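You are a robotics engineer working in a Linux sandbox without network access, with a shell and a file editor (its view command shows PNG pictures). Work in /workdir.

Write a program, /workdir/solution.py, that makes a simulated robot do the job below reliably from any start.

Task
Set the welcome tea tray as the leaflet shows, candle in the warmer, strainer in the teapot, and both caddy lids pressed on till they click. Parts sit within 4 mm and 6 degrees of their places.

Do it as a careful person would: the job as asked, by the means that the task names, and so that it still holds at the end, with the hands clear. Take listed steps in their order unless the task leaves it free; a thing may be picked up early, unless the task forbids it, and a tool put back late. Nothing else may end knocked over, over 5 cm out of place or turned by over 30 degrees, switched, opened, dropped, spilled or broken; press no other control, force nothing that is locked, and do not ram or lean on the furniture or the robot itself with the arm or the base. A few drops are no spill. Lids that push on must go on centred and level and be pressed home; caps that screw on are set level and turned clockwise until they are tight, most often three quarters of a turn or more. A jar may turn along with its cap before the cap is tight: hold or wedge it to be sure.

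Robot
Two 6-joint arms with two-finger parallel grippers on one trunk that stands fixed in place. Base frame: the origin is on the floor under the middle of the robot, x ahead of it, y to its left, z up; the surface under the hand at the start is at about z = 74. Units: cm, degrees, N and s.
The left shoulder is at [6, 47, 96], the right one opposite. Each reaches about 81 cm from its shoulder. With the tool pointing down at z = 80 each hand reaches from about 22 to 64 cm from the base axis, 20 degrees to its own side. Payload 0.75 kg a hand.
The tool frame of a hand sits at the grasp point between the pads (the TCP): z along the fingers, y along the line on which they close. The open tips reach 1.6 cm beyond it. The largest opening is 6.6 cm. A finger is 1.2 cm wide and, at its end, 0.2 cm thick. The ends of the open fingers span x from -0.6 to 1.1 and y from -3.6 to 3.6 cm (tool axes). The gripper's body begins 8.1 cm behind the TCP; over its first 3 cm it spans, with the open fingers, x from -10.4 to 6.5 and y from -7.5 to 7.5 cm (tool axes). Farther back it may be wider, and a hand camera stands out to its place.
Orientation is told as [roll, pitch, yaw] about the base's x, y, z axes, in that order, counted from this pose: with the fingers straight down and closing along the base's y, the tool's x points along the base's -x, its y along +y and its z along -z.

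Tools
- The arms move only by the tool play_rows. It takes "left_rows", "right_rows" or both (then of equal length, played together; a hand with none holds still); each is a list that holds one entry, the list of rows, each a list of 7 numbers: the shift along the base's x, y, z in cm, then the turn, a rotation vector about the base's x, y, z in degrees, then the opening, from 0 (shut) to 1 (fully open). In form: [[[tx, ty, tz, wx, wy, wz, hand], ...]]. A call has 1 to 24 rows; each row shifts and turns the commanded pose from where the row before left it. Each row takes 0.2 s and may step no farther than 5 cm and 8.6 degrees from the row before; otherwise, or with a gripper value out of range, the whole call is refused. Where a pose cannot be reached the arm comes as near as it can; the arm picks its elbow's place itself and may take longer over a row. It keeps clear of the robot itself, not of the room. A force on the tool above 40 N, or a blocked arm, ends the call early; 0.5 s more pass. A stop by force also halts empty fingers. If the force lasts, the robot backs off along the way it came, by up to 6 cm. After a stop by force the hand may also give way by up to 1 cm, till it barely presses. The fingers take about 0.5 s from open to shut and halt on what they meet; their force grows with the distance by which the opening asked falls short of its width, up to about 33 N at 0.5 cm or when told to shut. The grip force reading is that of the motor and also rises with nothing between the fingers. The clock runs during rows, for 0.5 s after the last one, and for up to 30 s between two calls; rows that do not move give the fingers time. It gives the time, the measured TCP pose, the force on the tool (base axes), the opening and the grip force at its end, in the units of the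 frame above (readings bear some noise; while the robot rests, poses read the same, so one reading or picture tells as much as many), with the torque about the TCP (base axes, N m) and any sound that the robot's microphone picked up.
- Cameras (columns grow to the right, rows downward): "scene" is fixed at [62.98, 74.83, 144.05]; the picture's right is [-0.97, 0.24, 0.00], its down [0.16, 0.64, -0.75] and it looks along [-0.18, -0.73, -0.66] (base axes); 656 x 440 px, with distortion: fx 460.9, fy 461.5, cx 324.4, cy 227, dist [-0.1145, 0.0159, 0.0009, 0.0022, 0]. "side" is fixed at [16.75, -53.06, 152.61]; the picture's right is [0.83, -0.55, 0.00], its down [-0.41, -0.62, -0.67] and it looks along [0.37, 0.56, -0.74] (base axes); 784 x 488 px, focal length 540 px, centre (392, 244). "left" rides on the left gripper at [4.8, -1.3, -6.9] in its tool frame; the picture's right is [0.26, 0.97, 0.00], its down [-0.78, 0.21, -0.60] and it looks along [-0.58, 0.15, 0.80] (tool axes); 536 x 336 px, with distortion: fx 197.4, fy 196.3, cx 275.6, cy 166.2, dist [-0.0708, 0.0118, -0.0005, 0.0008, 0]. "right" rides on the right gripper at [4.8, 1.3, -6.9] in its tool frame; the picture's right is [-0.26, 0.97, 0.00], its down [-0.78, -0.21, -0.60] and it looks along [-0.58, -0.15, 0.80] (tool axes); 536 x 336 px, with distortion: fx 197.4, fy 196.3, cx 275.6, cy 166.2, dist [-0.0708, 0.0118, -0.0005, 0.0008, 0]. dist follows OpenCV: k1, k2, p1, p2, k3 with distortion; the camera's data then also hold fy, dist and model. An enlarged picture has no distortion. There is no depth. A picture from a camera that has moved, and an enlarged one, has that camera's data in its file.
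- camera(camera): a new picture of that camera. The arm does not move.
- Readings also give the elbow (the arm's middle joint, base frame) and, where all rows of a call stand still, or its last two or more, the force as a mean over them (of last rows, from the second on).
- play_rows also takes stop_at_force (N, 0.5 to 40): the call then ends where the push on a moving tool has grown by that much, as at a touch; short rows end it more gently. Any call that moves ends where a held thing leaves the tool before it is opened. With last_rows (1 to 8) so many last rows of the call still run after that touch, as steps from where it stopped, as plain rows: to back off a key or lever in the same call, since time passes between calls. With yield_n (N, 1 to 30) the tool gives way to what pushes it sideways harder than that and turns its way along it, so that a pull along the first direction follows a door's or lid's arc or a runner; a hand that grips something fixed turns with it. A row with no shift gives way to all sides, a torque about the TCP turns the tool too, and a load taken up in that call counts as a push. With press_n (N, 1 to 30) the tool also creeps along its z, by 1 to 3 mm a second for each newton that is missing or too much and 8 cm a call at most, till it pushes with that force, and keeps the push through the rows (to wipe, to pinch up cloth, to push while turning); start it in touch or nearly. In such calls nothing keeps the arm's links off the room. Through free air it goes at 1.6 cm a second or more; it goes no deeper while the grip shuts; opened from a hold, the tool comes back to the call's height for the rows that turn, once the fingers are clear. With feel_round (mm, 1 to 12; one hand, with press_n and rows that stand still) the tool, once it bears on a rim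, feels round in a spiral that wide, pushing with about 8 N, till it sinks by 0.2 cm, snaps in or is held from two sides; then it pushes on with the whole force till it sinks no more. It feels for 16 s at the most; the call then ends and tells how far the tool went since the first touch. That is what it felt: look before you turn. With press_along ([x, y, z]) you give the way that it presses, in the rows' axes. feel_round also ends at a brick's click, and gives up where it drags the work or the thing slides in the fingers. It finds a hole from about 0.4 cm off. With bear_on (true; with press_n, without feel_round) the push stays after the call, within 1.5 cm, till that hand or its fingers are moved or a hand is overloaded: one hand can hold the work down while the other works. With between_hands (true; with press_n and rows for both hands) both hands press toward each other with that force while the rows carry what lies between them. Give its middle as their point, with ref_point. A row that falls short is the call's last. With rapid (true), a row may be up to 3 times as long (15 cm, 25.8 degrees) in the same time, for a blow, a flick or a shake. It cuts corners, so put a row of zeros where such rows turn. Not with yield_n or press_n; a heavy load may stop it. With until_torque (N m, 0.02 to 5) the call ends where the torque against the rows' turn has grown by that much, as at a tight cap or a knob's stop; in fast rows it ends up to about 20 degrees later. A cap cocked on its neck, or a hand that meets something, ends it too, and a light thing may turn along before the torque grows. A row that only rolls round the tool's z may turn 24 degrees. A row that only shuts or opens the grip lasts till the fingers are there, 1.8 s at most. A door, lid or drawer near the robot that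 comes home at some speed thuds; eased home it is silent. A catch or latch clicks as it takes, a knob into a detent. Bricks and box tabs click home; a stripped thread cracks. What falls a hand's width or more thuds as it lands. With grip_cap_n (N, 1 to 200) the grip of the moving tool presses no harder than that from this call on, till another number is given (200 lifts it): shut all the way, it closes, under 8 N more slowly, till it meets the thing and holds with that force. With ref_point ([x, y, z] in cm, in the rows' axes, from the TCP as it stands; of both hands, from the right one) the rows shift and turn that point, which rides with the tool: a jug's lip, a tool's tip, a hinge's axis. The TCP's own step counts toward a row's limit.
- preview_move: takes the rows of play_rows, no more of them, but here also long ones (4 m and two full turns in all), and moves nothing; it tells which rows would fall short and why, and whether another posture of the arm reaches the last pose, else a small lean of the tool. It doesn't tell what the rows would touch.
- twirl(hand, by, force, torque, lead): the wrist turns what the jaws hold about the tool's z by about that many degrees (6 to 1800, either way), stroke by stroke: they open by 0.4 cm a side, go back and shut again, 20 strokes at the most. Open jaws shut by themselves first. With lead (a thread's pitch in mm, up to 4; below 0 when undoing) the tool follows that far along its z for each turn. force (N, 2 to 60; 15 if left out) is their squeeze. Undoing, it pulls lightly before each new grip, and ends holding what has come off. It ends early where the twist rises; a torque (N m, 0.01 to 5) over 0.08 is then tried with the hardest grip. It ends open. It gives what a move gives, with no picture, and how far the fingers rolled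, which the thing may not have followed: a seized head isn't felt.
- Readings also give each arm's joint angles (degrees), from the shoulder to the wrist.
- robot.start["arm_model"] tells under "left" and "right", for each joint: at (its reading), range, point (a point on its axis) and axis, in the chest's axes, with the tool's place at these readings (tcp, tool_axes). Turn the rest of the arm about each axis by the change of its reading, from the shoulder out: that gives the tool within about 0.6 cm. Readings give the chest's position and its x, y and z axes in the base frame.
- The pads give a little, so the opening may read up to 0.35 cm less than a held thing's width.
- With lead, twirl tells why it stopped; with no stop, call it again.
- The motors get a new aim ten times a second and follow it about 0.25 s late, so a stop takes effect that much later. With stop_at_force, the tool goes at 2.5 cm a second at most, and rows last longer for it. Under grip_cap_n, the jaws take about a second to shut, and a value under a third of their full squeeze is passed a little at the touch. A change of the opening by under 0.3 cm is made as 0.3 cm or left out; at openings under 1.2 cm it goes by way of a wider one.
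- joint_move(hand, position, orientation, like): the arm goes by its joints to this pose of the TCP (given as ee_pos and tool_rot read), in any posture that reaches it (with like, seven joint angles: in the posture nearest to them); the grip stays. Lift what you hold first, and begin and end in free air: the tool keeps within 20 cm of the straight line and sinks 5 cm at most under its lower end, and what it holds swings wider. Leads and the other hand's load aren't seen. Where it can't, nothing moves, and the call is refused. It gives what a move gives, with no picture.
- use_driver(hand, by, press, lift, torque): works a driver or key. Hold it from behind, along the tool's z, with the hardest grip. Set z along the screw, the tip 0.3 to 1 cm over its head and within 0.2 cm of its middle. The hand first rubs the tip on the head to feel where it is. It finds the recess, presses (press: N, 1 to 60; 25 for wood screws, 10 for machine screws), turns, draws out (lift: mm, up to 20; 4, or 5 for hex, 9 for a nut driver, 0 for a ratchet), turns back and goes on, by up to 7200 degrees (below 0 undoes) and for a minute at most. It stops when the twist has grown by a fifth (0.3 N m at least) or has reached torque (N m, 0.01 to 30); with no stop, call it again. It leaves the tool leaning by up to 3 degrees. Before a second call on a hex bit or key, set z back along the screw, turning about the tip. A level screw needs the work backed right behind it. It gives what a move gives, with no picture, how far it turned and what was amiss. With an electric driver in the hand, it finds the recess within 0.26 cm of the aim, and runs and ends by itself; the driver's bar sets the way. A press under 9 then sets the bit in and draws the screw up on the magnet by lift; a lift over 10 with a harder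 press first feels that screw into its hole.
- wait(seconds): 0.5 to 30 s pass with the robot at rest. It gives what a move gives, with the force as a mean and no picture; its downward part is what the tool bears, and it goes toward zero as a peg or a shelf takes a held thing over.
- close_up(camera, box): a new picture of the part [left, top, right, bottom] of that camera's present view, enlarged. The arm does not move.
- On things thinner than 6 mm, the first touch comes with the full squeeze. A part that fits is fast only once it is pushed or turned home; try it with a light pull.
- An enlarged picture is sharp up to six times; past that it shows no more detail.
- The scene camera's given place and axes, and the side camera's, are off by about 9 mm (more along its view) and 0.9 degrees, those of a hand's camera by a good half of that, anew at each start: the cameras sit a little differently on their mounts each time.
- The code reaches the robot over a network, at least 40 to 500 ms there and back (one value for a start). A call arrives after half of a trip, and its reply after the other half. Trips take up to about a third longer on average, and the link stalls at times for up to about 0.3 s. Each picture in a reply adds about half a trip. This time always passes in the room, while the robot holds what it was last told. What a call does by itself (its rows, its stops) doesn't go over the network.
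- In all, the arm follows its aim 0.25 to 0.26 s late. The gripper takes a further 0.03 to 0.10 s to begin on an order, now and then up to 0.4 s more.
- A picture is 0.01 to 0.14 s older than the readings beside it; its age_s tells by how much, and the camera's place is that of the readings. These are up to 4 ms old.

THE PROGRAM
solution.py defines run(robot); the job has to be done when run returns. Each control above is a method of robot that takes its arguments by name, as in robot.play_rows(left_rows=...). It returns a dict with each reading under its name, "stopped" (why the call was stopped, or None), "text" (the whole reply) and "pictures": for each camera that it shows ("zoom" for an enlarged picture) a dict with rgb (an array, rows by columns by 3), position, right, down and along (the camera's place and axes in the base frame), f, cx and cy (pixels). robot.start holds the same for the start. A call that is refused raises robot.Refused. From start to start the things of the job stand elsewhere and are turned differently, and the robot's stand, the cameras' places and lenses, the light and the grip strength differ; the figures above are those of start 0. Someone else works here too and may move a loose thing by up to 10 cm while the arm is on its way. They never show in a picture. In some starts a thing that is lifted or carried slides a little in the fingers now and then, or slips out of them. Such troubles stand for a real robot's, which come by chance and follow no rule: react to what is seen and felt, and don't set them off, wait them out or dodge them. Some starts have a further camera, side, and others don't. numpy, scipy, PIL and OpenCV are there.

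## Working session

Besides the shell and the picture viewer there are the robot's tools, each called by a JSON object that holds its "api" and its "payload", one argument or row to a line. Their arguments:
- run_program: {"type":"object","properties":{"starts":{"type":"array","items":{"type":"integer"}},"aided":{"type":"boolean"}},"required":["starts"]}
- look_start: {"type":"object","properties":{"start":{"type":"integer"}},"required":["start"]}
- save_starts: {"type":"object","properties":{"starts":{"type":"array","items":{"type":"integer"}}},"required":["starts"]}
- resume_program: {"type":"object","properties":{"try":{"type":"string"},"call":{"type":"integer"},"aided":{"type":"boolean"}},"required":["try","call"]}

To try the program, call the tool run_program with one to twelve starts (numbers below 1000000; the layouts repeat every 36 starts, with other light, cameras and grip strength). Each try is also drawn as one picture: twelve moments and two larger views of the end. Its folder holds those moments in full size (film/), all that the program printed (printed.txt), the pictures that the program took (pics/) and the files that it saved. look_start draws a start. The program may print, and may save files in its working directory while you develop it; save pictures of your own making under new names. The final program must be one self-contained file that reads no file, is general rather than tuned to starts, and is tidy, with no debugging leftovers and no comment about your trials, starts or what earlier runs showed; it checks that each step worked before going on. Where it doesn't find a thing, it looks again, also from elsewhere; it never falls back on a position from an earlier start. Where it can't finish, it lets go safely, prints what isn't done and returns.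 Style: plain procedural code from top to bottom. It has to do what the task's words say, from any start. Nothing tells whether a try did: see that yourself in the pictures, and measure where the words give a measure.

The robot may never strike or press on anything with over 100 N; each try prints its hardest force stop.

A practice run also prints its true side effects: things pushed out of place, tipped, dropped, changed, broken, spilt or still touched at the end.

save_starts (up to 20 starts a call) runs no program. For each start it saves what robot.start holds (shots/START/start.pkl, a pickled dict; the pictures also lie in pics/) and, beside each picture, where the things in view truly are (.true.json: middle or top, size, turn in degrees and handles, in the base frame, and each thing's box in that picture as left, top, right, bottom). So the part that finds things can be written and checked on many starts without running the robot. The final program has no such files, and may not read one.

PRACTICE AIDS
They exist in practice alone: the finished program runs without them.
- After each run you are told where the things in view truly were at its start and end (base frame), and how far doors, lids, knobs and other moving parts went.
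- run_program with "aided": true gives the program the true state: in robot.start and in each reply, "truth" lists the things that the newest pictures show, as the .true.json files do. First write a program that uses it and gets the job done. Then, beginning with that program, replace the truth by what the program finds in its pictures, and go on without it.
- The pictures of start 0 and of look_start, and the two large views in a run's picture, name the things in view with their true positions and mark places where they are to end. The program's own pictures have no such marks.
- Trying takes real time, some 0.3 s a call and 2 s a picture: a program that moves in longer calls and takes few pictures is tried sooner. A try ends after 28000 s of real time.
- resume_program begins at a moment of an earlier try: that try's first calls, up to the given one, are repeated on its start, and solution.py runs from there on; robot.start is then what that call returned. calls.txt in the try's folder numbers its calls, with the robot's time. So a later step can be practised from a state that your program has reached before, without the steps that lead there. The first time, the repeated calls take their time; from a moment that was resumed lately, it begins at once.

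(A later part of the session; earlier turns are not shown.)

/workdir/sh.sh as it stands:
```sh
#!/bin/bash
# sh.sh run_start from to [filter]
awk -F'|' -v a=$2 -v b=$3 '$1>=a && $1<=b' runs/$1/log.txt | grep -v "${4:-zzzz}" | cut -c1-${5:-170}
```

{"api": "run_program", "payload": {
  "starts": [396,403,406,410,412,414,416,417,420,421,422,423]
}}

```text
start 396: the program ran to its end; ended at 817 s after 433 calls; force stops 0; side effects: none; picture: runs/026_start396/film.png
truly, at the start (base frame, cm): welcome tea tray middle [55.1, 6.9, 75.0], turned -85.0 degrees; teapot warmer middle [37.6, 32.6, 76.1], turned 144.0 degrees; warmer candle middle [34.7, 22.6, 74.8], turned -84.0 degrees; steel warmer ring middle [52.0, 32.1, 74.8], turned -78.0 degrees; green teapot middle [64.3, 32.5, 77.7], turned 90.0 degrees; tea strainer middle [36.6, 8.8, 76.5], turned 107.0 degrees; teapot lid middle [49.5, -15.2, 75.5], turned 125.0 degrees; white tea cup middle [74.3, -20.4, 76.6], turned -106.0 degrees; white tea cup middle [70.8, -31.0, 76.6], turned 100.0 degrees; milk portion middle [52.4, -29.4, 75.2], turned -109.0 degrees; milk portion middle [50.0, -23.0, 75.2], turned 27.0 degrees; green tea caddy middle [42.1, -23.4, 77.0], turned -92.0 degrees; red tea caddy middle [38.0, -16.4, 77.0], turned 148.0 degrees; caddy lid middle [43.1, -30.6, 74.8], turned -140.0 degrees; caddy lid middle [59.6, -16.1, 74.8], turned -30.0 degrees; thin red candle middle [44.3, -39.0, 77.9], turned 90.0 degrees
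truly, at the end (base frame, cm): welcome tea tray middle [55.1, 6.9, 75.0], turned -85.0 degrees; teapot warmer middle [58.1, 15.1, 76.7], turned 82.0 degrees; warmer candle middle [58.0, 15.1, 75.8], turned -73.0 degrees; steel warmer ring middle [58.1, 15.1, 79.0], turned -125.0 degrees; green teapot middle [57.6, 14.8, 82.7], turned -145.0 degrees; tea strainer middle [57.9, 15.2, 84.9], turned 127.0 degrees; teapot lid middle [57.9, 15.3, 88.3], turned 165.0 degrees; white tea cup middle [50.7, -3.3, 77.2], turned -33.0 degrees; white tea cup middle [50.0, 4.5, 77.2], turned 170.0 degrees; milk portion middle [48.4, 11.6, 75.9], turned 56.0 degrees; milk portion middle [48.1, 17.2, 75.9], turned 62.0 degrees; green tea caddy middle [60.2, 4.3, 77.6], turned 165.0 degrees; red tea caddy middle [60.9, -2.7, 77.6], turned -119.0 degrees; caddy lid middle [60.2, 4.3, 80.3], turned 12.0 degrees; caddy lid middle [60.9, -2.7, 80.3], turned -8.0 degrees; leaf sprig middle [39.3, 47.0, 76.4], turned -96.0 degrees
The tray is set.

start 403: the program ran to its end; ended at 701 s after 392 calls; force stops 0; side effects: none; picture: runs/026_start403/film.png
truly, at the start (base frame, cm): welcome tea tray middle [50.7, 1.1, 75.0], turned -86.0 degrees; teapot warmer middle [34.7, 26.2, 76.1], turned 14.0 degrees; warmer candle middle [32.5, 11.9, 74.8], turned -139.0 degrees; steel warmer ring middle [47.9, 26.1, 74.8], turned 105.0 degrees; green teapot middle [62.8, 26.8, 77.7], turned 96.0 degrees; tea strainer middle [30.8, 4.2, 76.5], turned 88.0 degrees; teapot lid middle [34.9, -4.5, 75.5], turned 7.0 degrees; white tea cup middle [57.1, -26.4, 76.6], turned -4.0 degrees; white tea cup middle [64.5, -35.0, 76.6], turned -24.0 degrees; milk portion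 middle [32.8, -26.2, 75.2], turned 141.0 degrees; milk portion middle [28.0, -4.1, 75.2], turned -53.0 degrees; green tea caddy middle [31.8, -15.5, 77.0], turned -17.0 degrees; red tea caddy middle [45.0, -22.0, 77.0], turned -176.0 degrees; caddy lid middle [39.5, -34.7, 74.8], turned 87.0 degrees; caddy lid middle [52.2, -35.1, 74.8], turned -83.0 degrees; leaf sprig middle [34.3, 42.0, 76.4], turned -96.0 degrees
truly, at the end (base frame, cm): welcome tea tray middle [50.7, 1.1, 75.0], turned -86.0 degrees; teapot warmer middle [53.9, 9.3, 76.7], turned 90.0 degrees; warmer candle middle [54.0, 9.3, 75.8], turned -116.0 degrees; steel warmer ring middle [54.0, 9.3, 79.0], turned 50.0 degrees; green teapot middle [53.6, 9.1, 82.7], turned -144.0 degrees; tea strainer middle [54.0, 9.3, 84.9], turned 152.0 degrees; teapot lid middle [53.9, 9.4, 88.3], turned 22.0 degrees; white tea cup middle [45.6, -1.2, 77.2], turned 29.0 degrees; white tea cup middle [46.1, -9.0, 77.2], turned -10.0 degrees; milk portion middle [44.1, 6.0, 75.9], turned 16.0 degrees; milk portion middle [43.9, 11.5, 75.9], turned 55.0 degrees; green tea caddy middle [55.8, -1.6, 77.6], turned -113.0 degrees; red tea caddy middle [56.3, -8.5, 77.6], turned -177.0 degrees; caddy lid middle [56.3, -8.5, 80.3], turned -175.0 degrees; caddy lid middle [55.8, -1.6, 80.3], turned 11.0 degrees; thin red candle middle [39.3, -44.0, 77.9], turned 90.0 degrees
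the lid is not where it was
The tray is set.

start 406: the program ran to its end; ended at 641 s after 358 calls; force stops 0; side effects: none; picture: runs/026_start406/film.png
truly, at the start (base frame, cm): welcome tea tray middle [50.8, 11.0, 75.0], turned -90.0 degrees; teapot warmer middle [31.4, 38.9, 76.1], turned -127.0 degrees; warmer candle middle [35.2, 19.2, 74.8], turned -112.0 degrees; steel warmer ring middle [45.3, 33.0, 74.8], turned 83.0 degrees; green teapot middle [57.8, 35.8, 77.7], turned 91.0 degrees; tea strainer middle [33.2, 11.3, 76.5], turned -106.0 degrees; teapot lid middle [31.8, -3.2, 75.5], turned 148.0 degrees; white tea cup middle [59.9, -14.6, 76.6], turned 51.0 degrees; white tea cup middle [72.4, -16.8, 76.6], turned -138.0 degrees; milk portion middle [30.3, -18.2, 75.2], turned -64.0 degrees; milk portion middle [37.9, -25.1, 75.2], turned 57.0 degrees; green tea caddy middle [49.8, -20.9, 77.0], turned -7.0 degrees; red tea caddy middle [65.5, 11.1, 77.0], turned 113.0 degrees; caddy lid middle [39.0, -15.8, 74.8], turned 158.0 degrees; caddy lid middle [47.3, -10.4, 74.8], turned -154.0 degrees; leaf sprig middle [40.3, 52.0, 76.4], turned -90.0 degrees
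truly, at the end (base frame, cm): welcome tea tray middle [50.8, 11.0, 75.0], turned -90.0 degrees; teapot warmer middle [54.5, 19.0, 76.7], turned 149.0 degrees; warmer candle middle [54.4, 19.1, 75.8], turned -16.0 degrees; steel warmer ring middle [54.5, 19.0, 79.0], turned 35.0 degrees; green teapot middle [54.0, 18.7, 82.7], turned -150.0 degrees; tea strainer middle [54.4, 18.9, 84.9], turned -70.0 degrees; teapot lid middle [54.4, 18.8, 88.3], turned 179.0 degrees; white tea cup middle [45.6, 9.0, 77.2], turned 77.0 degrees; white tea cup middle [45.6, 1.2, 77.2], turned -73.0 degrees; milk portion middle [44.5, 21.8, 75.9], turned 56.0 degrees; milk portion middle [44.6, 16.1, 75.9], turned -162.0 degrees; green tea caddy middle [55.8, 8.1, 77.6], turned 98.0 degrees; red tea caddy middle [65.5, 11.1, 77.0], turned 113.0 degrees; caddy lid middle [39.0, -15.8, 74.8], turned 158.0 degrees; caddy lid middle [55.8, 8.1, 80.3], turned -94.0 degrees; leaf sprig middle [40.3, 52.0, 76.4], turned -90.0 degrees
the hand does not get at the red caddy
Not done: red caddy in its place, cap 2 in its place, cap 2 clicked

start 410: the program ran to its end; ended at 659 s after 377 calls; force stops 0; side effects: none; picture: runs/026_start410/film.png
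truly, at the start (base frame, cm): welcome tea tray middle [48.7, 2.4, 75.0], turned -92.0 degrees; teapot warmer middle [30.6, 21.0, 76.1], turned 172.0 degrees; warmer candle middle [31.6, 33.1, 74.8], turned 41.0 degrees; steel warmer ring middle [44.2, 28.8, 74.8], turned -149.0 degrees; green teapot middle [61.0, 27.5, 77.7], turned 99.0 degrees; tea strainer middle [37.9, -22.9, 76.5], turned -81.0 degrees; teapot lid middle [31.4, 8.4, 75.5], turned -151.0 degrees; white tea cup middle [56.0, -18.0, 76.6], turned 73.0 degrees; white tea cup middle [47.2, -24.5, 76.6], turned 169.0 degrees; milk portion middle [30.9, -13.9, 75.2], turned -114.0 degrees; milk portion middle [33.1, -2.9, 75.2], turned 110.0 degrees; green tea caddy middle [30.2, -24.0, 77.0], turned 8.0 degrees; red tea caddy middle [59.6, -26.7, 77.0], turned 45.0 degrees; caddy lid middle [49.5, -33.6, 74.8], turned 164.0 degrees; caddy lid middle [31.8, -34.7, 74.8], turned -148.0 degrees; thin red candle middle [39.3, -44.0, 77.9], turned 90.0 degrees
truly, at the end (base frame, cm): welcome tea tray middle [48.8, 2.4, 75.0], turned -92.0 degrees; teapot warmer middle [52.7, 10.3, 76.7], turned -128.0 degrees; warmer candle middle [52.8, 10.3, 75.8], turned -44.0 degrees; steel warmer ring middle [52.8, 10.3, 79.0], turned 165.0 degrees; green teapot middle [52.3, 10.0, 82.7], turned -149.0 degrees; tea strainer middle [52.7, 10.2, 84.9], turned 47.0 degrees; teapot lid middle [52.7, 10.2, 88.3], turned -149.0 degrees; white tea cup middle [43.3, -7.3, 77.2], turned 93.0 degrees; white tea cup middle [43.6, 0.5, 77.2], turned -168.0 degrees; milk portion middle [42.8, 7.7, 75.9], turned -75.0 degrees; milk portion middle [43.0, 13.3, 75.9], turned 118.0 degrees; green tea caddy middle [53.7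, -0.8, 77.6], turned -87.0 degrees; red tea caddy middle [53.5, -7.8, 77.6], turned 66.0 degrees; caddy lid middle [53.5, -7.8, 80.3], turned -110.0 degrees; caddy lid middle [53.7, -0.8, 80.3], turned -14.0 degrees; thin red candle middle [39.3, -44.0, 77.9], turned 90.0 degrees
the lid is not where it was
The tray is set.

start 412: the program ran to its end; ended at 631 s after 397 calls; force stops 0; side effects: none; picture: runs/026_start412/film.png
truly, at the start (base frame, cm): welcome tea tray middle [49.0, 0.9, 75.0], turned -88.0 degrees; teapot warmer middle [33.5, 26.6, 76.1], turned -170.0 degrees; warmer candle middle [49.7, 31.5, 74.8], turned 96.0 degrees; steel warmer ring middle [45.9, 23.2, 74.8], turned 91.0 degrees; green teapot middle [59.3, 27.6, 77.7], turned 90.0 degrees; tea strainer middle [30.6, 15.4, 76.5], turned 173.0 degrees; teapot lid middle [31.9, -4.2, 75.5], turned -174.0 degrees; white tea cup middle [63.2, -22.7, 76.6], turned 87.0 degrees; white tea cup middle [31.2, -36.3, 76.6], turned 165.0 degrees; milk portion middle [31.9, -11.4, 75.2], turned -77.0 degrees; milk portion middle [40.9, -27.8, 75.2], turned -49.0 degrees; green tea caddy middle [49.6, -21.7, 77.0], turned 58.0 degrees; red tea caddy middle [50.2, -30.1, 77.0], turned 113.0 degrees; caddy lid middle [33.9, -22.9, 74.8], turned 174.0 degrees; caddy lid middle [69.2, -35.1, 74.8], turned 94.0 degrees; thin red candle middle [39.3, -44.0, 77.9], turned 90.0 degrees
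truly, at the end (base frame, cm): welcome tea tray middle [49.0, 0.9, 75.0], turned -88.0 degrees; teapot warmer middle [52.3, 9.0, 76.7], turned 129.0 degrees; warmer candle middle [52.4, 9.0, 75.8], turned -13.0 degrees; steel warmer ring middle [52.3, 9.0, 79.0], turned 48.0 degrees; green teapot middle [51.9, 8.7, 82.7], turned -147.0 degrees; tea strainer middle [52.3, 9.0, 84.9], turned -106.0 degrees; teapot lid middle [52.3, 9.1, 88.3], turned -121.0 degrees; white tea cup middle [43.9, -1.3, 77.2], turned 119.0 degrees; white tea cup middle [44.2, -9.1, 77.2], turned 72.0 degrees; milk portion middle [42.4, 11.3, 75.9], turned -44.0 degrees; milk portion middle [42.6, 5.9, 75.9], turned -164.0 degrees; green tea caddy middle [54.1, -1.9, 77.6], turned 64.0 degrees; red tea caddy middle [54.4, -8.9, 77.6], turned 137.0 degrees; caddy lid middle [54.4, -8.9, 80.3], turned 160.0 degrees; caddy lid middle [54.1, -1.9, 80.3], turned 119.0 degrees; thin red candle middle [39.3, -44.0, 77.9], turned 90.0 degrees
The tray is set.

start 414: the program ran to its end; ended at 735 s after 410 calls; force stops 0; side effects: none; picture: runs/026_start414/film.png
truly, at the start (base frame, cm): welcome tea tray middle [60.1, 6.8, 75.0], turned -91.0 degrees; teapot warmer middle [38.6, 32.7, 76.1], turned 135.0 degrees; warmer candle middle [37.4, 21.4, 74.8], turned 44.0 degrees; steel warmer ring middle [53.8, 33.4, 74.8], turned 107.0 degrees; green teapot middle [69.7, 31.9, 77.7], turned 75.0 degrees; tea strainer middle [37.3, 10.2, 76.5], turned -125.0 degrees; teapot lid middle [41.2, 0.8, 75.5], turned 86.0 degrees; white tea cup middle [59.0, -21.8, 76.6], turned -120.0 degrees; white tea cup middle [68.4, -25.0, 76.6], turned -56.0 degrees; milk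 portion middle [64.6, -13.1, 75.2], turned 50.0 degrees; milk portion middle [44.6, -6.0, 75.2], turned -65.0 degrees; green tea caddy middle [49.1, -22.7, 77.0], turned -106.0 degrees; red tea caddy middle [48.2, -14.1, 77.0], turned 90.0 degrees; caddy lid middle [38.0, -27.0, 74.8], turned -148.0 degrees; caddy lid middle [36.4, -15.9, 74.8], turned 170.0 degrees; leaf sprig middle [39.3, 47.0, 76.4], turned -96.0 degrees
truly, at the end (base frame, cm): welcome tea tray middle [56.6, 5.4, 75.0], turned -82.0 degrees; teapot warmer middle [59.0, 13.7, 76.7], turned 90.0 degrees; warmer candle middle [59.1, 13.6, 75.8], turned 51.0 degrees; steel warmer ring middle [59.0, 13.8, 79.0], turned 65.0 degrees; green teapot middle [58.7, 13.4, 82.7], turned -142.0 degrees; tea strainer middle [59.3, 13.7, 84.9], turned -108.0 degrees; teapot lid middle [59.2, 13.6, 88.3], turned 114.0 degrees; white tea cup middle [51.7, 2.7, 77.2], turned -90.0 degrees; white tea cup middle [52.7, -5.1, 77.2], turned -18.0 degrees; milk portion middle [49.7, 9.6, 75.9], turned 102.0 degrees; milk portion middle [49.1, 15.2, 75.9], turned -62.0 degrees; green tea caddy middle [62.0, 3.1, 77.6], turned -173.0 degrees; red tea caddy middle [62.8, -3.9, 77.6], turned 166.0 degrees; caddy lid middle [62.8, -3.9, 80.3], turned -32.0 degrees; caddy lid middle [62.0, 3.1, 80.3], turned -87.0 degrees; leaf sprig middle [39.3, 47.0, 76.4], turned -96.0 degrees
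The tray is set.

start 416: the program ran to its end; ended at 774 s after 504 calls; force stops 0; side effects: none; picture: runs/026_start416/film.png
truly, at the start (base frame, cm): welcome tea tray middle [51.0, 0.9, 75.0], turned -98.0 degrees; teapot warmer middle [34.9, 27.7, 76.1], turned 76.0 degrees; warmer candle middle [33.3, -11.2, 74.8], turned -5.0 degrees; steel warmer ring middle [47.0, 25.4, 74.8], turned 89.0 degrees; green teapot middle [59.5, 27.5, 77.7], turned 94.0 degrees; tea strainer middle [31.1, 1.4, 76.5], turned -7.0 degrees; teapot lid middle [35.1, -22.4, 75.5], turned 5.0 degrees; white tea cup middle [70.2, -23.2, 76.6], turned 14.0 degrees; white tea cup middle [56.8, -27.9, 76.6], turned 88.0 degrees; milk portion middle [34.2, -33.5, 75.2], turned -139.0 degrees; milk portion middle [28.1, -26.1, 75.2], turned -124.0 degrees; green tea caddy middle [47.4, -23.7, 77.0], turned -76.0 degrees; red tea caddy middle [53.9, -36.8, 77.0], turned 64.0 degrees; caddy lid middle [42.7, -36.6, 74.8], turned 93.0 degrees; caddy lid middle [62.2, -19.1, 74.8], turned -92.0 degrees; thin red candle middle [39.3, -44.0, 77.9], turned 90.0 degrees
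truly, at the end (base frame, cm): welcome tea tray middle [51.0, 0.9, 75.0], turned -98.0 degrees; teapot warmer middle [55.7, 8.2, 76.7], turned 37.0 degrees; steel warmer ring middle [55.7, 8.2, 79.0], turned 56.0 degrees; green teapot middle [55.2, 8.1, 82.7], turned -160.0 degrees; tea strainer middle [55.6, 8.4, 84.9], turned 36.0 degrees; teapot lid middle [55.7, 8.4, 88.3], turned 36.0 degrees; white tea cup middle [44.4, -8.1, 77.2], turned 46.0 degrees; white tea cup middle [45.5, -0.4, 77.2], turned 121.0 degrees; milk portion middle [45.6, 7.0, 75.9], turned -38.0 degrees; milk portion middle [46.4, 12.4, 75.9], turned 106.0 degrees; green tea caddy middle [55.5, -2.9, 77.6], turned -63.0 degrees; red tea caddy middle [54.5, -9.7, 77.6], turned 172.0 degrees; caddy lid middle [54.5, -9.7, 80.3], turned -153.0 degrees; caddy lid middle [55.5, -2.9, 80.3], turned -70.0 degrees; thin red candle middle [39.3, -44.0, 77.9], turned 90.0 degrees; thin red candle middle [44.3, -44.0, 77.9], turned 90.0 degrees
The tray is set.

start 417: the program ran to its end; ended at 872 s after 462 calls; force stops 0; side effects: none; picture: runs/026_start417/film.png
truly, at the start (base frame, cm): welcome tea tray middle [56.1, 2.9, 75.0], turned -91.0 degrees; teapot warmer middle [30.2, 28.1, 76.1], turned -53.0 degrees; warmer candle middle [37.4, 17.6, 74.8], turned 70.0 degrees; steel warmer ring middle [46.6, 30.4, 74.8], turned -12.0 degrees; green teapot middle [59.3, 27.5, 77.7], turned 90.0 degrees; tea strainer middle [36.9, 1.3, 76.5], turned -83.0 degrees; teapot lid middle [49.6, -17.9, 75.5], turned -95.0 degrees; white tea cup middle [60.9, -23.3, 76.6], turned -117.0 degrees; white tea cup middle [40.0, -20.4, 76.6], turned -17.0 degrees; milk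 portion middle [36.2, -13.3, 75.2], turned 174.0 degrees; milk portion middle [39.3, 11.1, 75.2], turned 7.0 degrees; green tea caddy middle [41.9, -33.8, 77.0], turned 159.0 degrees; red tea caddy middle [75.2, -31.1, 77.0], turned -71.0 degrees; caddy lid middle [31.1, -31.2, 74.8], turned 2.0 degrees; caddy lid middle [54.3, -34.5, 74.8], turned -97.0 degrees; thin red candle middle [39.3, -44.0, 77.9], turned 90.0 degrees
truly, at the end (base frame, cm): welcome tea tray middle [54.2, 1.4, 75.0], turned -91.0 degrees; teapot warmer middle [58.0, 9.3, 76.7], turned 49.0 degrees; warmer candle middle [57.9, 9.3, 75.8], turned 164.0 degrees; steel warmer ring middle [58.0, 9.2, 79.0], turned -56.0 degrees; green teapot middle [57.6, 8.9, 82.7], turned -155.0 degrees; tea strainer middle [58.1, 9.2, 84.9], turned 10.0 degrees; teapot lid middle [58.0, 9.2, 88.3], turned -102.0 degrees; white tea cup middle [48.9, -0.5, 77.2], turned -94.0 degrees; white tea cup middle [48.8, -8.3, 77.2], turned -13.0 degrees; milk portion middle [48.0, 6.7, 75.9], turned 172.0 degrees; milk portion middle [48.3, 12.3, 75.9], turned 22.0 degrees; green tea caddy middle [59.1, -1.7, 77.6], turned -63.0 degrees; red tea caddy middle [59.0, -8.6, 77.6], turned -88.0 degrees; caddy lid middle [59.0, -8.6, 80.3], turned 131.0 degrees; caddy lid middle [59.1, -1.7, 80.3], turned 7.0 degrees; thin red candle middle [39.3, -44.0, 77.9], turned 90.0 degrees
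the red caddy is not where it was
the right arm was stopped in row 8 (right hand): the held thing left the tool; the commanded pose is now the measured one
The tray is set.

start 420: the program ran to its end; ended at 647 s after 369 calls; force stops 0; side effects: none; picture: runs/026_start420/film.png
truly, at the start (base frame, cm): welcome tea tray middle [54.0, 1.7, 75.0], turned -90.0 degrees; teapot warmer middle [33.5, 30.4, 76.1], turned -99.0 degrees; warmer candle middle [33.3, 13.2, 74.8], turned 82.0 degrees; steel warmer ring middle [45.3, 25.0, 74.8], turned 94.0 degrees; green teapot middle [57.7, 26.7, 77.7], turned -88.0 degrees; tea strainer middle [32.6, 4.1, 76.5], turned 63.0 degrees; teapot lid middle [30.3, -5.0, 75.5], turned -97.0 degrees; white tea cup middle [70.5, -25.9, 76.6], turned 10.0 degrees; white tea cup middle [52.6, -21.5, 76.6], turned -138.0 degrees; milk portion middle [34.8, -32.6, 75.2], turned 93.0 degrees; milk portion middle [42.4, -27.7, 75.2], turned 110.0 degrees; green tea caddy middle [35.0, -25.8, 77.0], turned -91.0 degrees; red tea caddy middle [37.9, -10.8, 77.0], turned 15.0 degrees; caddy lid middle [49.5, -35.7, 74.8], turned 176.0 degrees; caddy lid middle [57.0, -33.4, 74.8], turned -72.0 degrees; thin red candle middle [39.3, -44.0, 77.9], turned 90.0 degrees
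truly, at the end (base frame, cm): welcome tea tray middle [54.2, 1.6, 75.0], turned -90.0 degrees; teapot warmer middle [57.7, 9.5, 76.7], turned -157.0 degrees; warmer candle middle [57.8, 9.5, 75.8], turned 97.0 degrees; steel warmer ring middle [57.8, 9.4, 79.0], turned 135.0 degrees; green teapot middle [57.4, 9.1, 82.7], turned -151.0 degrees; tea strainer middle [57.9, 9.5, 84.9], turned 97.0 degrees; teapot lid middle [57.9, 9.5, 88.3], turned -24.0 degrees; white tea cup middle [48.9, -8.2, 77.2], turned 29.0 degrees; white tea cup middle [49.0, -0.4, 77.2], turned -119.0 degrees; milk portion middle [47.9, 6.9, 75.9], turned -157.0 degrees; milk portion middle [48.0, 12.4, 75.9], turned -137.0 degrees; green tea caddy middle [59.1, -1.5, 77.6], turned 21.0 degrees; red tea caddy middle [59.2, -8.4, 77.6], turned 11.0 degrees; caddy lid middle [59.1, -1.5, 80.3], turned -64.0 degrees; caddy lid middle [59.2, -8.4, 80.3], turned -7.0 degrees; thin red candle middle [39.3, -44.0, 77.9], turned 90.0 degrees
the right arm was stopped in row 7 (right hand): the held thing left the tool; the commanded pose is now the measured one
The tray is set.

start 421: the program ran to its end; ended at 670 s after 431 calls; force stops 0; side effects: none; picture: runs/026_start421/film.png
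truly, at the start (base frame, cm): welcome tea tray middle [52.8, -4.8, 75.0], turned -85.0 degrees; teapot warmer middle [33.4, 17.8, 76.1], turned 32.0 degrees; warmer candle middle [30.9, 1.0, 74.8], turned 110.0 degrees; steel warmer ring middle [46.5, 25.7, 74.8], turned 172.0 degrees; green teapot middle [58.3, 23.1, 77.7], turned 91.0 degrees; tea strainer middle [36.2, -7.3, 76.5], turned 101.0 degrees; teapot lid middle [28.9, -16.8, 75.5], turned -21.0 degrees; white tea cup middle [63.5, -26.6, 76.6], turned 91.0 degrees; white tea cup middle [74.4, -32.6, 76.6], turned -21.0 degrees; milk portion middle [28.4, -28.5, 75.2], turned -55.0 degrees; milk portion middle [51.2, -24.0, 75.2], turned -34.0 degrees; green tea caddy middle [60.8, -41.3, 77.0], turned 148.0 degrees; red tea caddy middle [42.2, -28.5, 77.0], turned -141.0 degrees; caddy lid middle [52.9, -37.5, 74.8], turned -127.0 degrees; caddy lid middle [31.2, -42.9, 74.8], turned 82.0 degrees; thin red candle middle [39.3, -49.0, 77.9], turned 90.0 degrees
truly, at the end (base frame, cm): welcome tea tray middle [51.5, -2.8, 75.0], turned -86.0 degrees; teapot warmer middle [54.6, 5.5, 76.7], turned 81.0 degrees; warmer candle middle [54.6, 5.6, 75.8], turned 115.0 degrees; steel warmer ring middle [54.6, 5.5, 79.0], turned 130.0 degrees; green teapot middle [54.0, 5.2, 82.7], turned -145.0 degrees; tea strainer middle [54.4, 5.4, 84.9], turned 135.0 degrees; teapot lid middle [54.3, 5.5, 88.3], turned 43.0 degrees; white tea cup middle [46.5, -5.2, 77.2], turned 116.0 degrees; white tea cup middle [47.0, -12.9, 77.2], turned 73.0 degrees; milk portion middle [45.0, 1.9, 75.9], turned 169.0 degrees; milk portion middle [44.6, 7.6, 75.9], turned -107.0 degrees; green tea caddy middle [56.7, -5.5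, 77.6], turned -110.0 degrees; red tea caddy middle [57.2, -12.4, 77.6], turned -136.0 degrees; caddy lid middle [56.7, -5.5, 80.3], turned -66.0 degrees; caddy lid middle [57.2, -12.4, 80.3], turned -143.0 degrees; thin red candle middle [39.3, -49.0, 77.9], turned 90.0 degrees
the milk 1 is not where it was
The tray is set.

start 422: the program ran to its end; ended at 658 s after 403 calls; force stops 0; side effects: none; picture: runs/026_start422/film.png
truly, at the start (base frame, cm): welcome tea tray middle [50.7, 0.9, 75.0], turned -87.0 degrees; teapot warmer middle [33.6, 25.3, 76.1], turned -122.0 degrees; warmer candle middle [29.2, 9.6, 74.8], turned -144.0 degrees; steel warmer ring middle [47.0, 27.7, 74.8], turned 86.0 degrees; green teapot middle [58.7, 25.7, 77.7], turned 92.0 degrees; tea strainer middle [38.6, -20.7, 76.5], turned 31.0 degrees; teapot lid middle [49.5, -19.0, 75.5], turned -174.0 degrees; white tea cup middle [68.1, -20.3, 76.6], turned 23.0 degrees; white tea cup middle [53.5, -27.0, 76.6], turned 103.0 degrees; milk portion middle [30.6, 0.1, 75.2], turned -40.0 degrees; milk portion middle [33.0, -30.0, 75.2], turned -143.0 degrees; green tea caddy middle [39.6, -37.4, 77.0], turned 109.0 degrees; red tea caddy middle [30.5, -13.4, 77.0], turned 95.0 degrees; caddy lid middle [29.7, -22.8, 74.8], turned -3.0 degrees; caddy lid middle [66.4, -31.3, 74.8], turned 170.0 degrees; leaf sprig middle [34.3, 42.0, 76.4], turned -96.0 degrees
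truly, at the end (base frame, cm): welcome tea tray middle [50.7, 0.9, 75.0], turned -87.0 degrees; teapot warmer middle [53.9, 8.9, 76.7], turned -175.0 degrees; warmer candle middle [54.0, 9.0, 75.8], turned -37.0 degrees; steel warmer ring middle [53.9, 9.0, 79.0], turned -31.0 degrees; green teapot middle [53.4, 8.8, 82.7], turned -147.0 degrees; tea strainer middle [53.8, 8.9, 84.9], turned -51.0 degrees; teapot lid middle [53.7, 9.0, 88.3], turned -76.0 degrees; white tea cup middle [46.0, -9.2, 77.2], turned 43.0 degrees; white tea cup middle [45.6, -1.4, 77.2], turned 130.0 degrees; milk portion middle [44.0, 11.3, 75.9], turned -57.0 degrees; milk portion middle [44.3, 5.8, 75.9], turned 84.0 degrees; green tea caddy middle [55.9, -1.9, 77.6], turned -167.0 degrees; red tea caddy middle [56.2, -8.9, 77.6], turned 12.0 degrees; caddy lid middle [56.2, -8.9, 80.3], turned -76.0 degrees; caddy lid middle [55.9, -1.9, 80.3], turned -147.0 degrees; thin red candle middle [39.3, -44.0, 77.9], turned 90.0 degrees
the right arm was stopped in row 6 (right hand): the held thing left the tool; the commanded pose is now the measured one
The tray is set.

start 423: the program ran to its end; ended at 802 s after 444 calls; force stops 0; side effects: none; picture: runs/026_start423/film.png
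truly, at the start (base frame, cm): welcome tea tray middle [53.2, -3.1, 75.0], turned -86.0 degrees; teapot warmer middle [35.5, 21.7, 76.1], turned 90.0 degrees; warmer candle middle [37.1, 9.3, 74.8], turned 66.0 degrees; steel warmer ring middle [46.8, 20.8, 74.8], turned 89.0 degrees; green teapot middle [59.3, 22.5, 77.7], turned 90.0 degrees; tea strainer middle [36.6, 1.1, 76.5], turned 90.0 degrees; teapot lid middle [34.9, -9.1, 75.5], turned 88.0 degrees; white tea cup middle [30.2, -32.8, 76.6], turned -67.0 degrees; white tea cup middle [65.5, -33.9, 76.6], turned -11.0 degrees; milk portion middle [28.7, -16.2, 75.2], turned -125.0 degrees; milk portion middle [37.2, -16.0, 75.2], turned -41.0 degrees; green tea caddy middle [46.0, -37.7, 77.0], turned 161.0 degrees; red tea caddy middle [30.4, -42.9, 77.0], turned 2.0 degrees; caddy lid middle [39.5, -23.6, 74.8], turned -51.0 degrees; caddy lid middle [49.4, -28.1, 74.8], turned 69.0 degrees; thin red candle middle [44.3, -49.0, 77.9], turned 90.0 degrees
truly, at the end (base frame, cm): welcome tea tray middle [52.0, -1.3, 75.0], turned -86.0 degrees; teapot warmer middle [55.0, 6.9, 76.7], turned 45.0 degrees; warmer candle middle [55.0, 6.8, 75.8], turned 54.0 degrees; steel warmer ring middle [54.9, 6.9, 79.0], turned 55.0 degrees; green teapot middle [54.6, 6.7, 82.7], turned -147.0 degrees; tea strainer middle [55.1, 6.9, 84.9], turned 108.0 degrees; teapot lid middle [55.1, 6.8, 88.3], turned 107.0 degrees; white tea cup middle [47.6, -11.5, 77.2], turned -44.0 degrees; white tea cup middle [47.0, -3.7, 77.2], turned 22.0 degrees; milk portion middle [45.4, 3.4, 75.9], turned 94.0 degrees; milk portion middle [45.0, 9.0, 75.9], turned 47.0 degrees; green tea caddy middle [57.2, -4.0, 77.6], turned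 -87.0 degrees; red tea caddy middle [57.8, -10.9, 77.6], turned 147.0 degrees; caddy lid middle [57.8, -10.9, 80.3], turned -31.0 degrees; caddy lid middle [57.2, -4.0, 80.3], turned 146.0 degrees; thin red candle middle [39.3, -49.0, 77.9], turned 90.0 degrees
The tray is set.
```

```bash
cd /workdir && grep -n -- "->\|first\|TROUBLE\|tray to\|END" runs/026_start406/log.txt | cut -c1-160; ./sh.sh 026_start406 150 215 zzzz 170 | grep -v "in hand\|lower from" | head -60
```

```text
3:30|warmer -> warmer left cost 1.3 tilt 0 spot False
16:47|candle -> candle left cost 4.0 tilt 6 spot False
29:68|ring -> ring left cost 1.7 tilt 3 spot False
42:86|   first red caddy 1.9 -> inf
43:86|red caddy -> red caddy left cost 7.8 tilt 33 spot True
46:94|TROUBLE the hand does not get at the red caddy
47:96|teapot -> teapot left cost 1.8 tilt 6 spot False
60:119|strainer -> strainer left cost 1.8 tilt 9 spot False
75:142|lid -> lid left cost 1.4 tilt 12 spot False
89:162|green caddy -> green caddy right cost 6.0 tilt 54 spot False
117:207|cap 1 -> cap 1 left cost 4.7 tilt 42 spot False
139:250|cup 1 -> cup 1 right cost 2.6 tilt 36 spot False
155:279|cup 2 -> cup 2 right cost 5.3 tilt 51 spot False
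168:297|milk 1 -> milk 1 left cost 4.5 tilt 36 spot False
181:317|milk 2 -> milk 2 right cost 5.6 tilt 9 spot True
193:333|milk 2 -> milk 2 left cost 1.5 tilt 12 spot False
208:358|END ['red caddy in its place', 'cap 2 in its place', 'cap 2 clicked']
150|  set down lid lid [55.02 19.61 86.79] lean 0
157|   down? [ 0.04 -0.13  0.15] highest 0.17 lean 0.6
158|   sprang [-0.03 -0.05  0.00] 5
160|   let go level 0.64 [ 0.01 -0.13  0.04] askew 0.62 [-0.01 -0.14  0.08] lean 0.7 turn 0.0
160|   seat lid lost False
162|   top view [ 0.21 -0.16 -0.00] (0.8535670042037964, 227) (0.7185229659080505, 78)
162|green caddy -> green caddy right cost 6.0 tilt 54 spot False
165|   locate 0.77 [-0.00  0.01  0.00 -0.02 -0.04  0.00]
169|   locate 0.84 [ 0.00 -0.00  0.00  0.02 -0.04  0.00]
170|   grip miss [ 0.03 -0.00 -0.01] width 4.28
171|  set down green caddy green caddy [56.45  8.71 74.76] lean 0
181|   down? [-0.12  0.02  0.79] highest 0.89 lean 2.7
185|   down? [0.01 0.04 0.84] highest 0.92 lean 2.1
189|   down? [-0.11  0.15  0.79] highest 0.80 lean 0.2
190|  set down green caddy green caddy [56.46  8.73 74.78] lean 0
197|   down? [ 0.00 -0.05  0.71] highest 0.80 lean 2.4
204|   down? [-0.05 -0.05  0.03] highest 0.06 lean 0.8
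205|   sprang [ 0.02 -0.01  0.01] 5
207|   let go level 0.82 [-0.07 -0.02 -0.03] askew 0.80 [-0.01 -0.06 -0.14] lean 1.8 turn 0.0
207|   seat green caddy lost False
207|cap 1 -> cap 1 left cost 4.7 tilt 42 spot False
210|   locate 0.80 [-0.01  0.01  0.01  0.01 -0.01  0.00]
```

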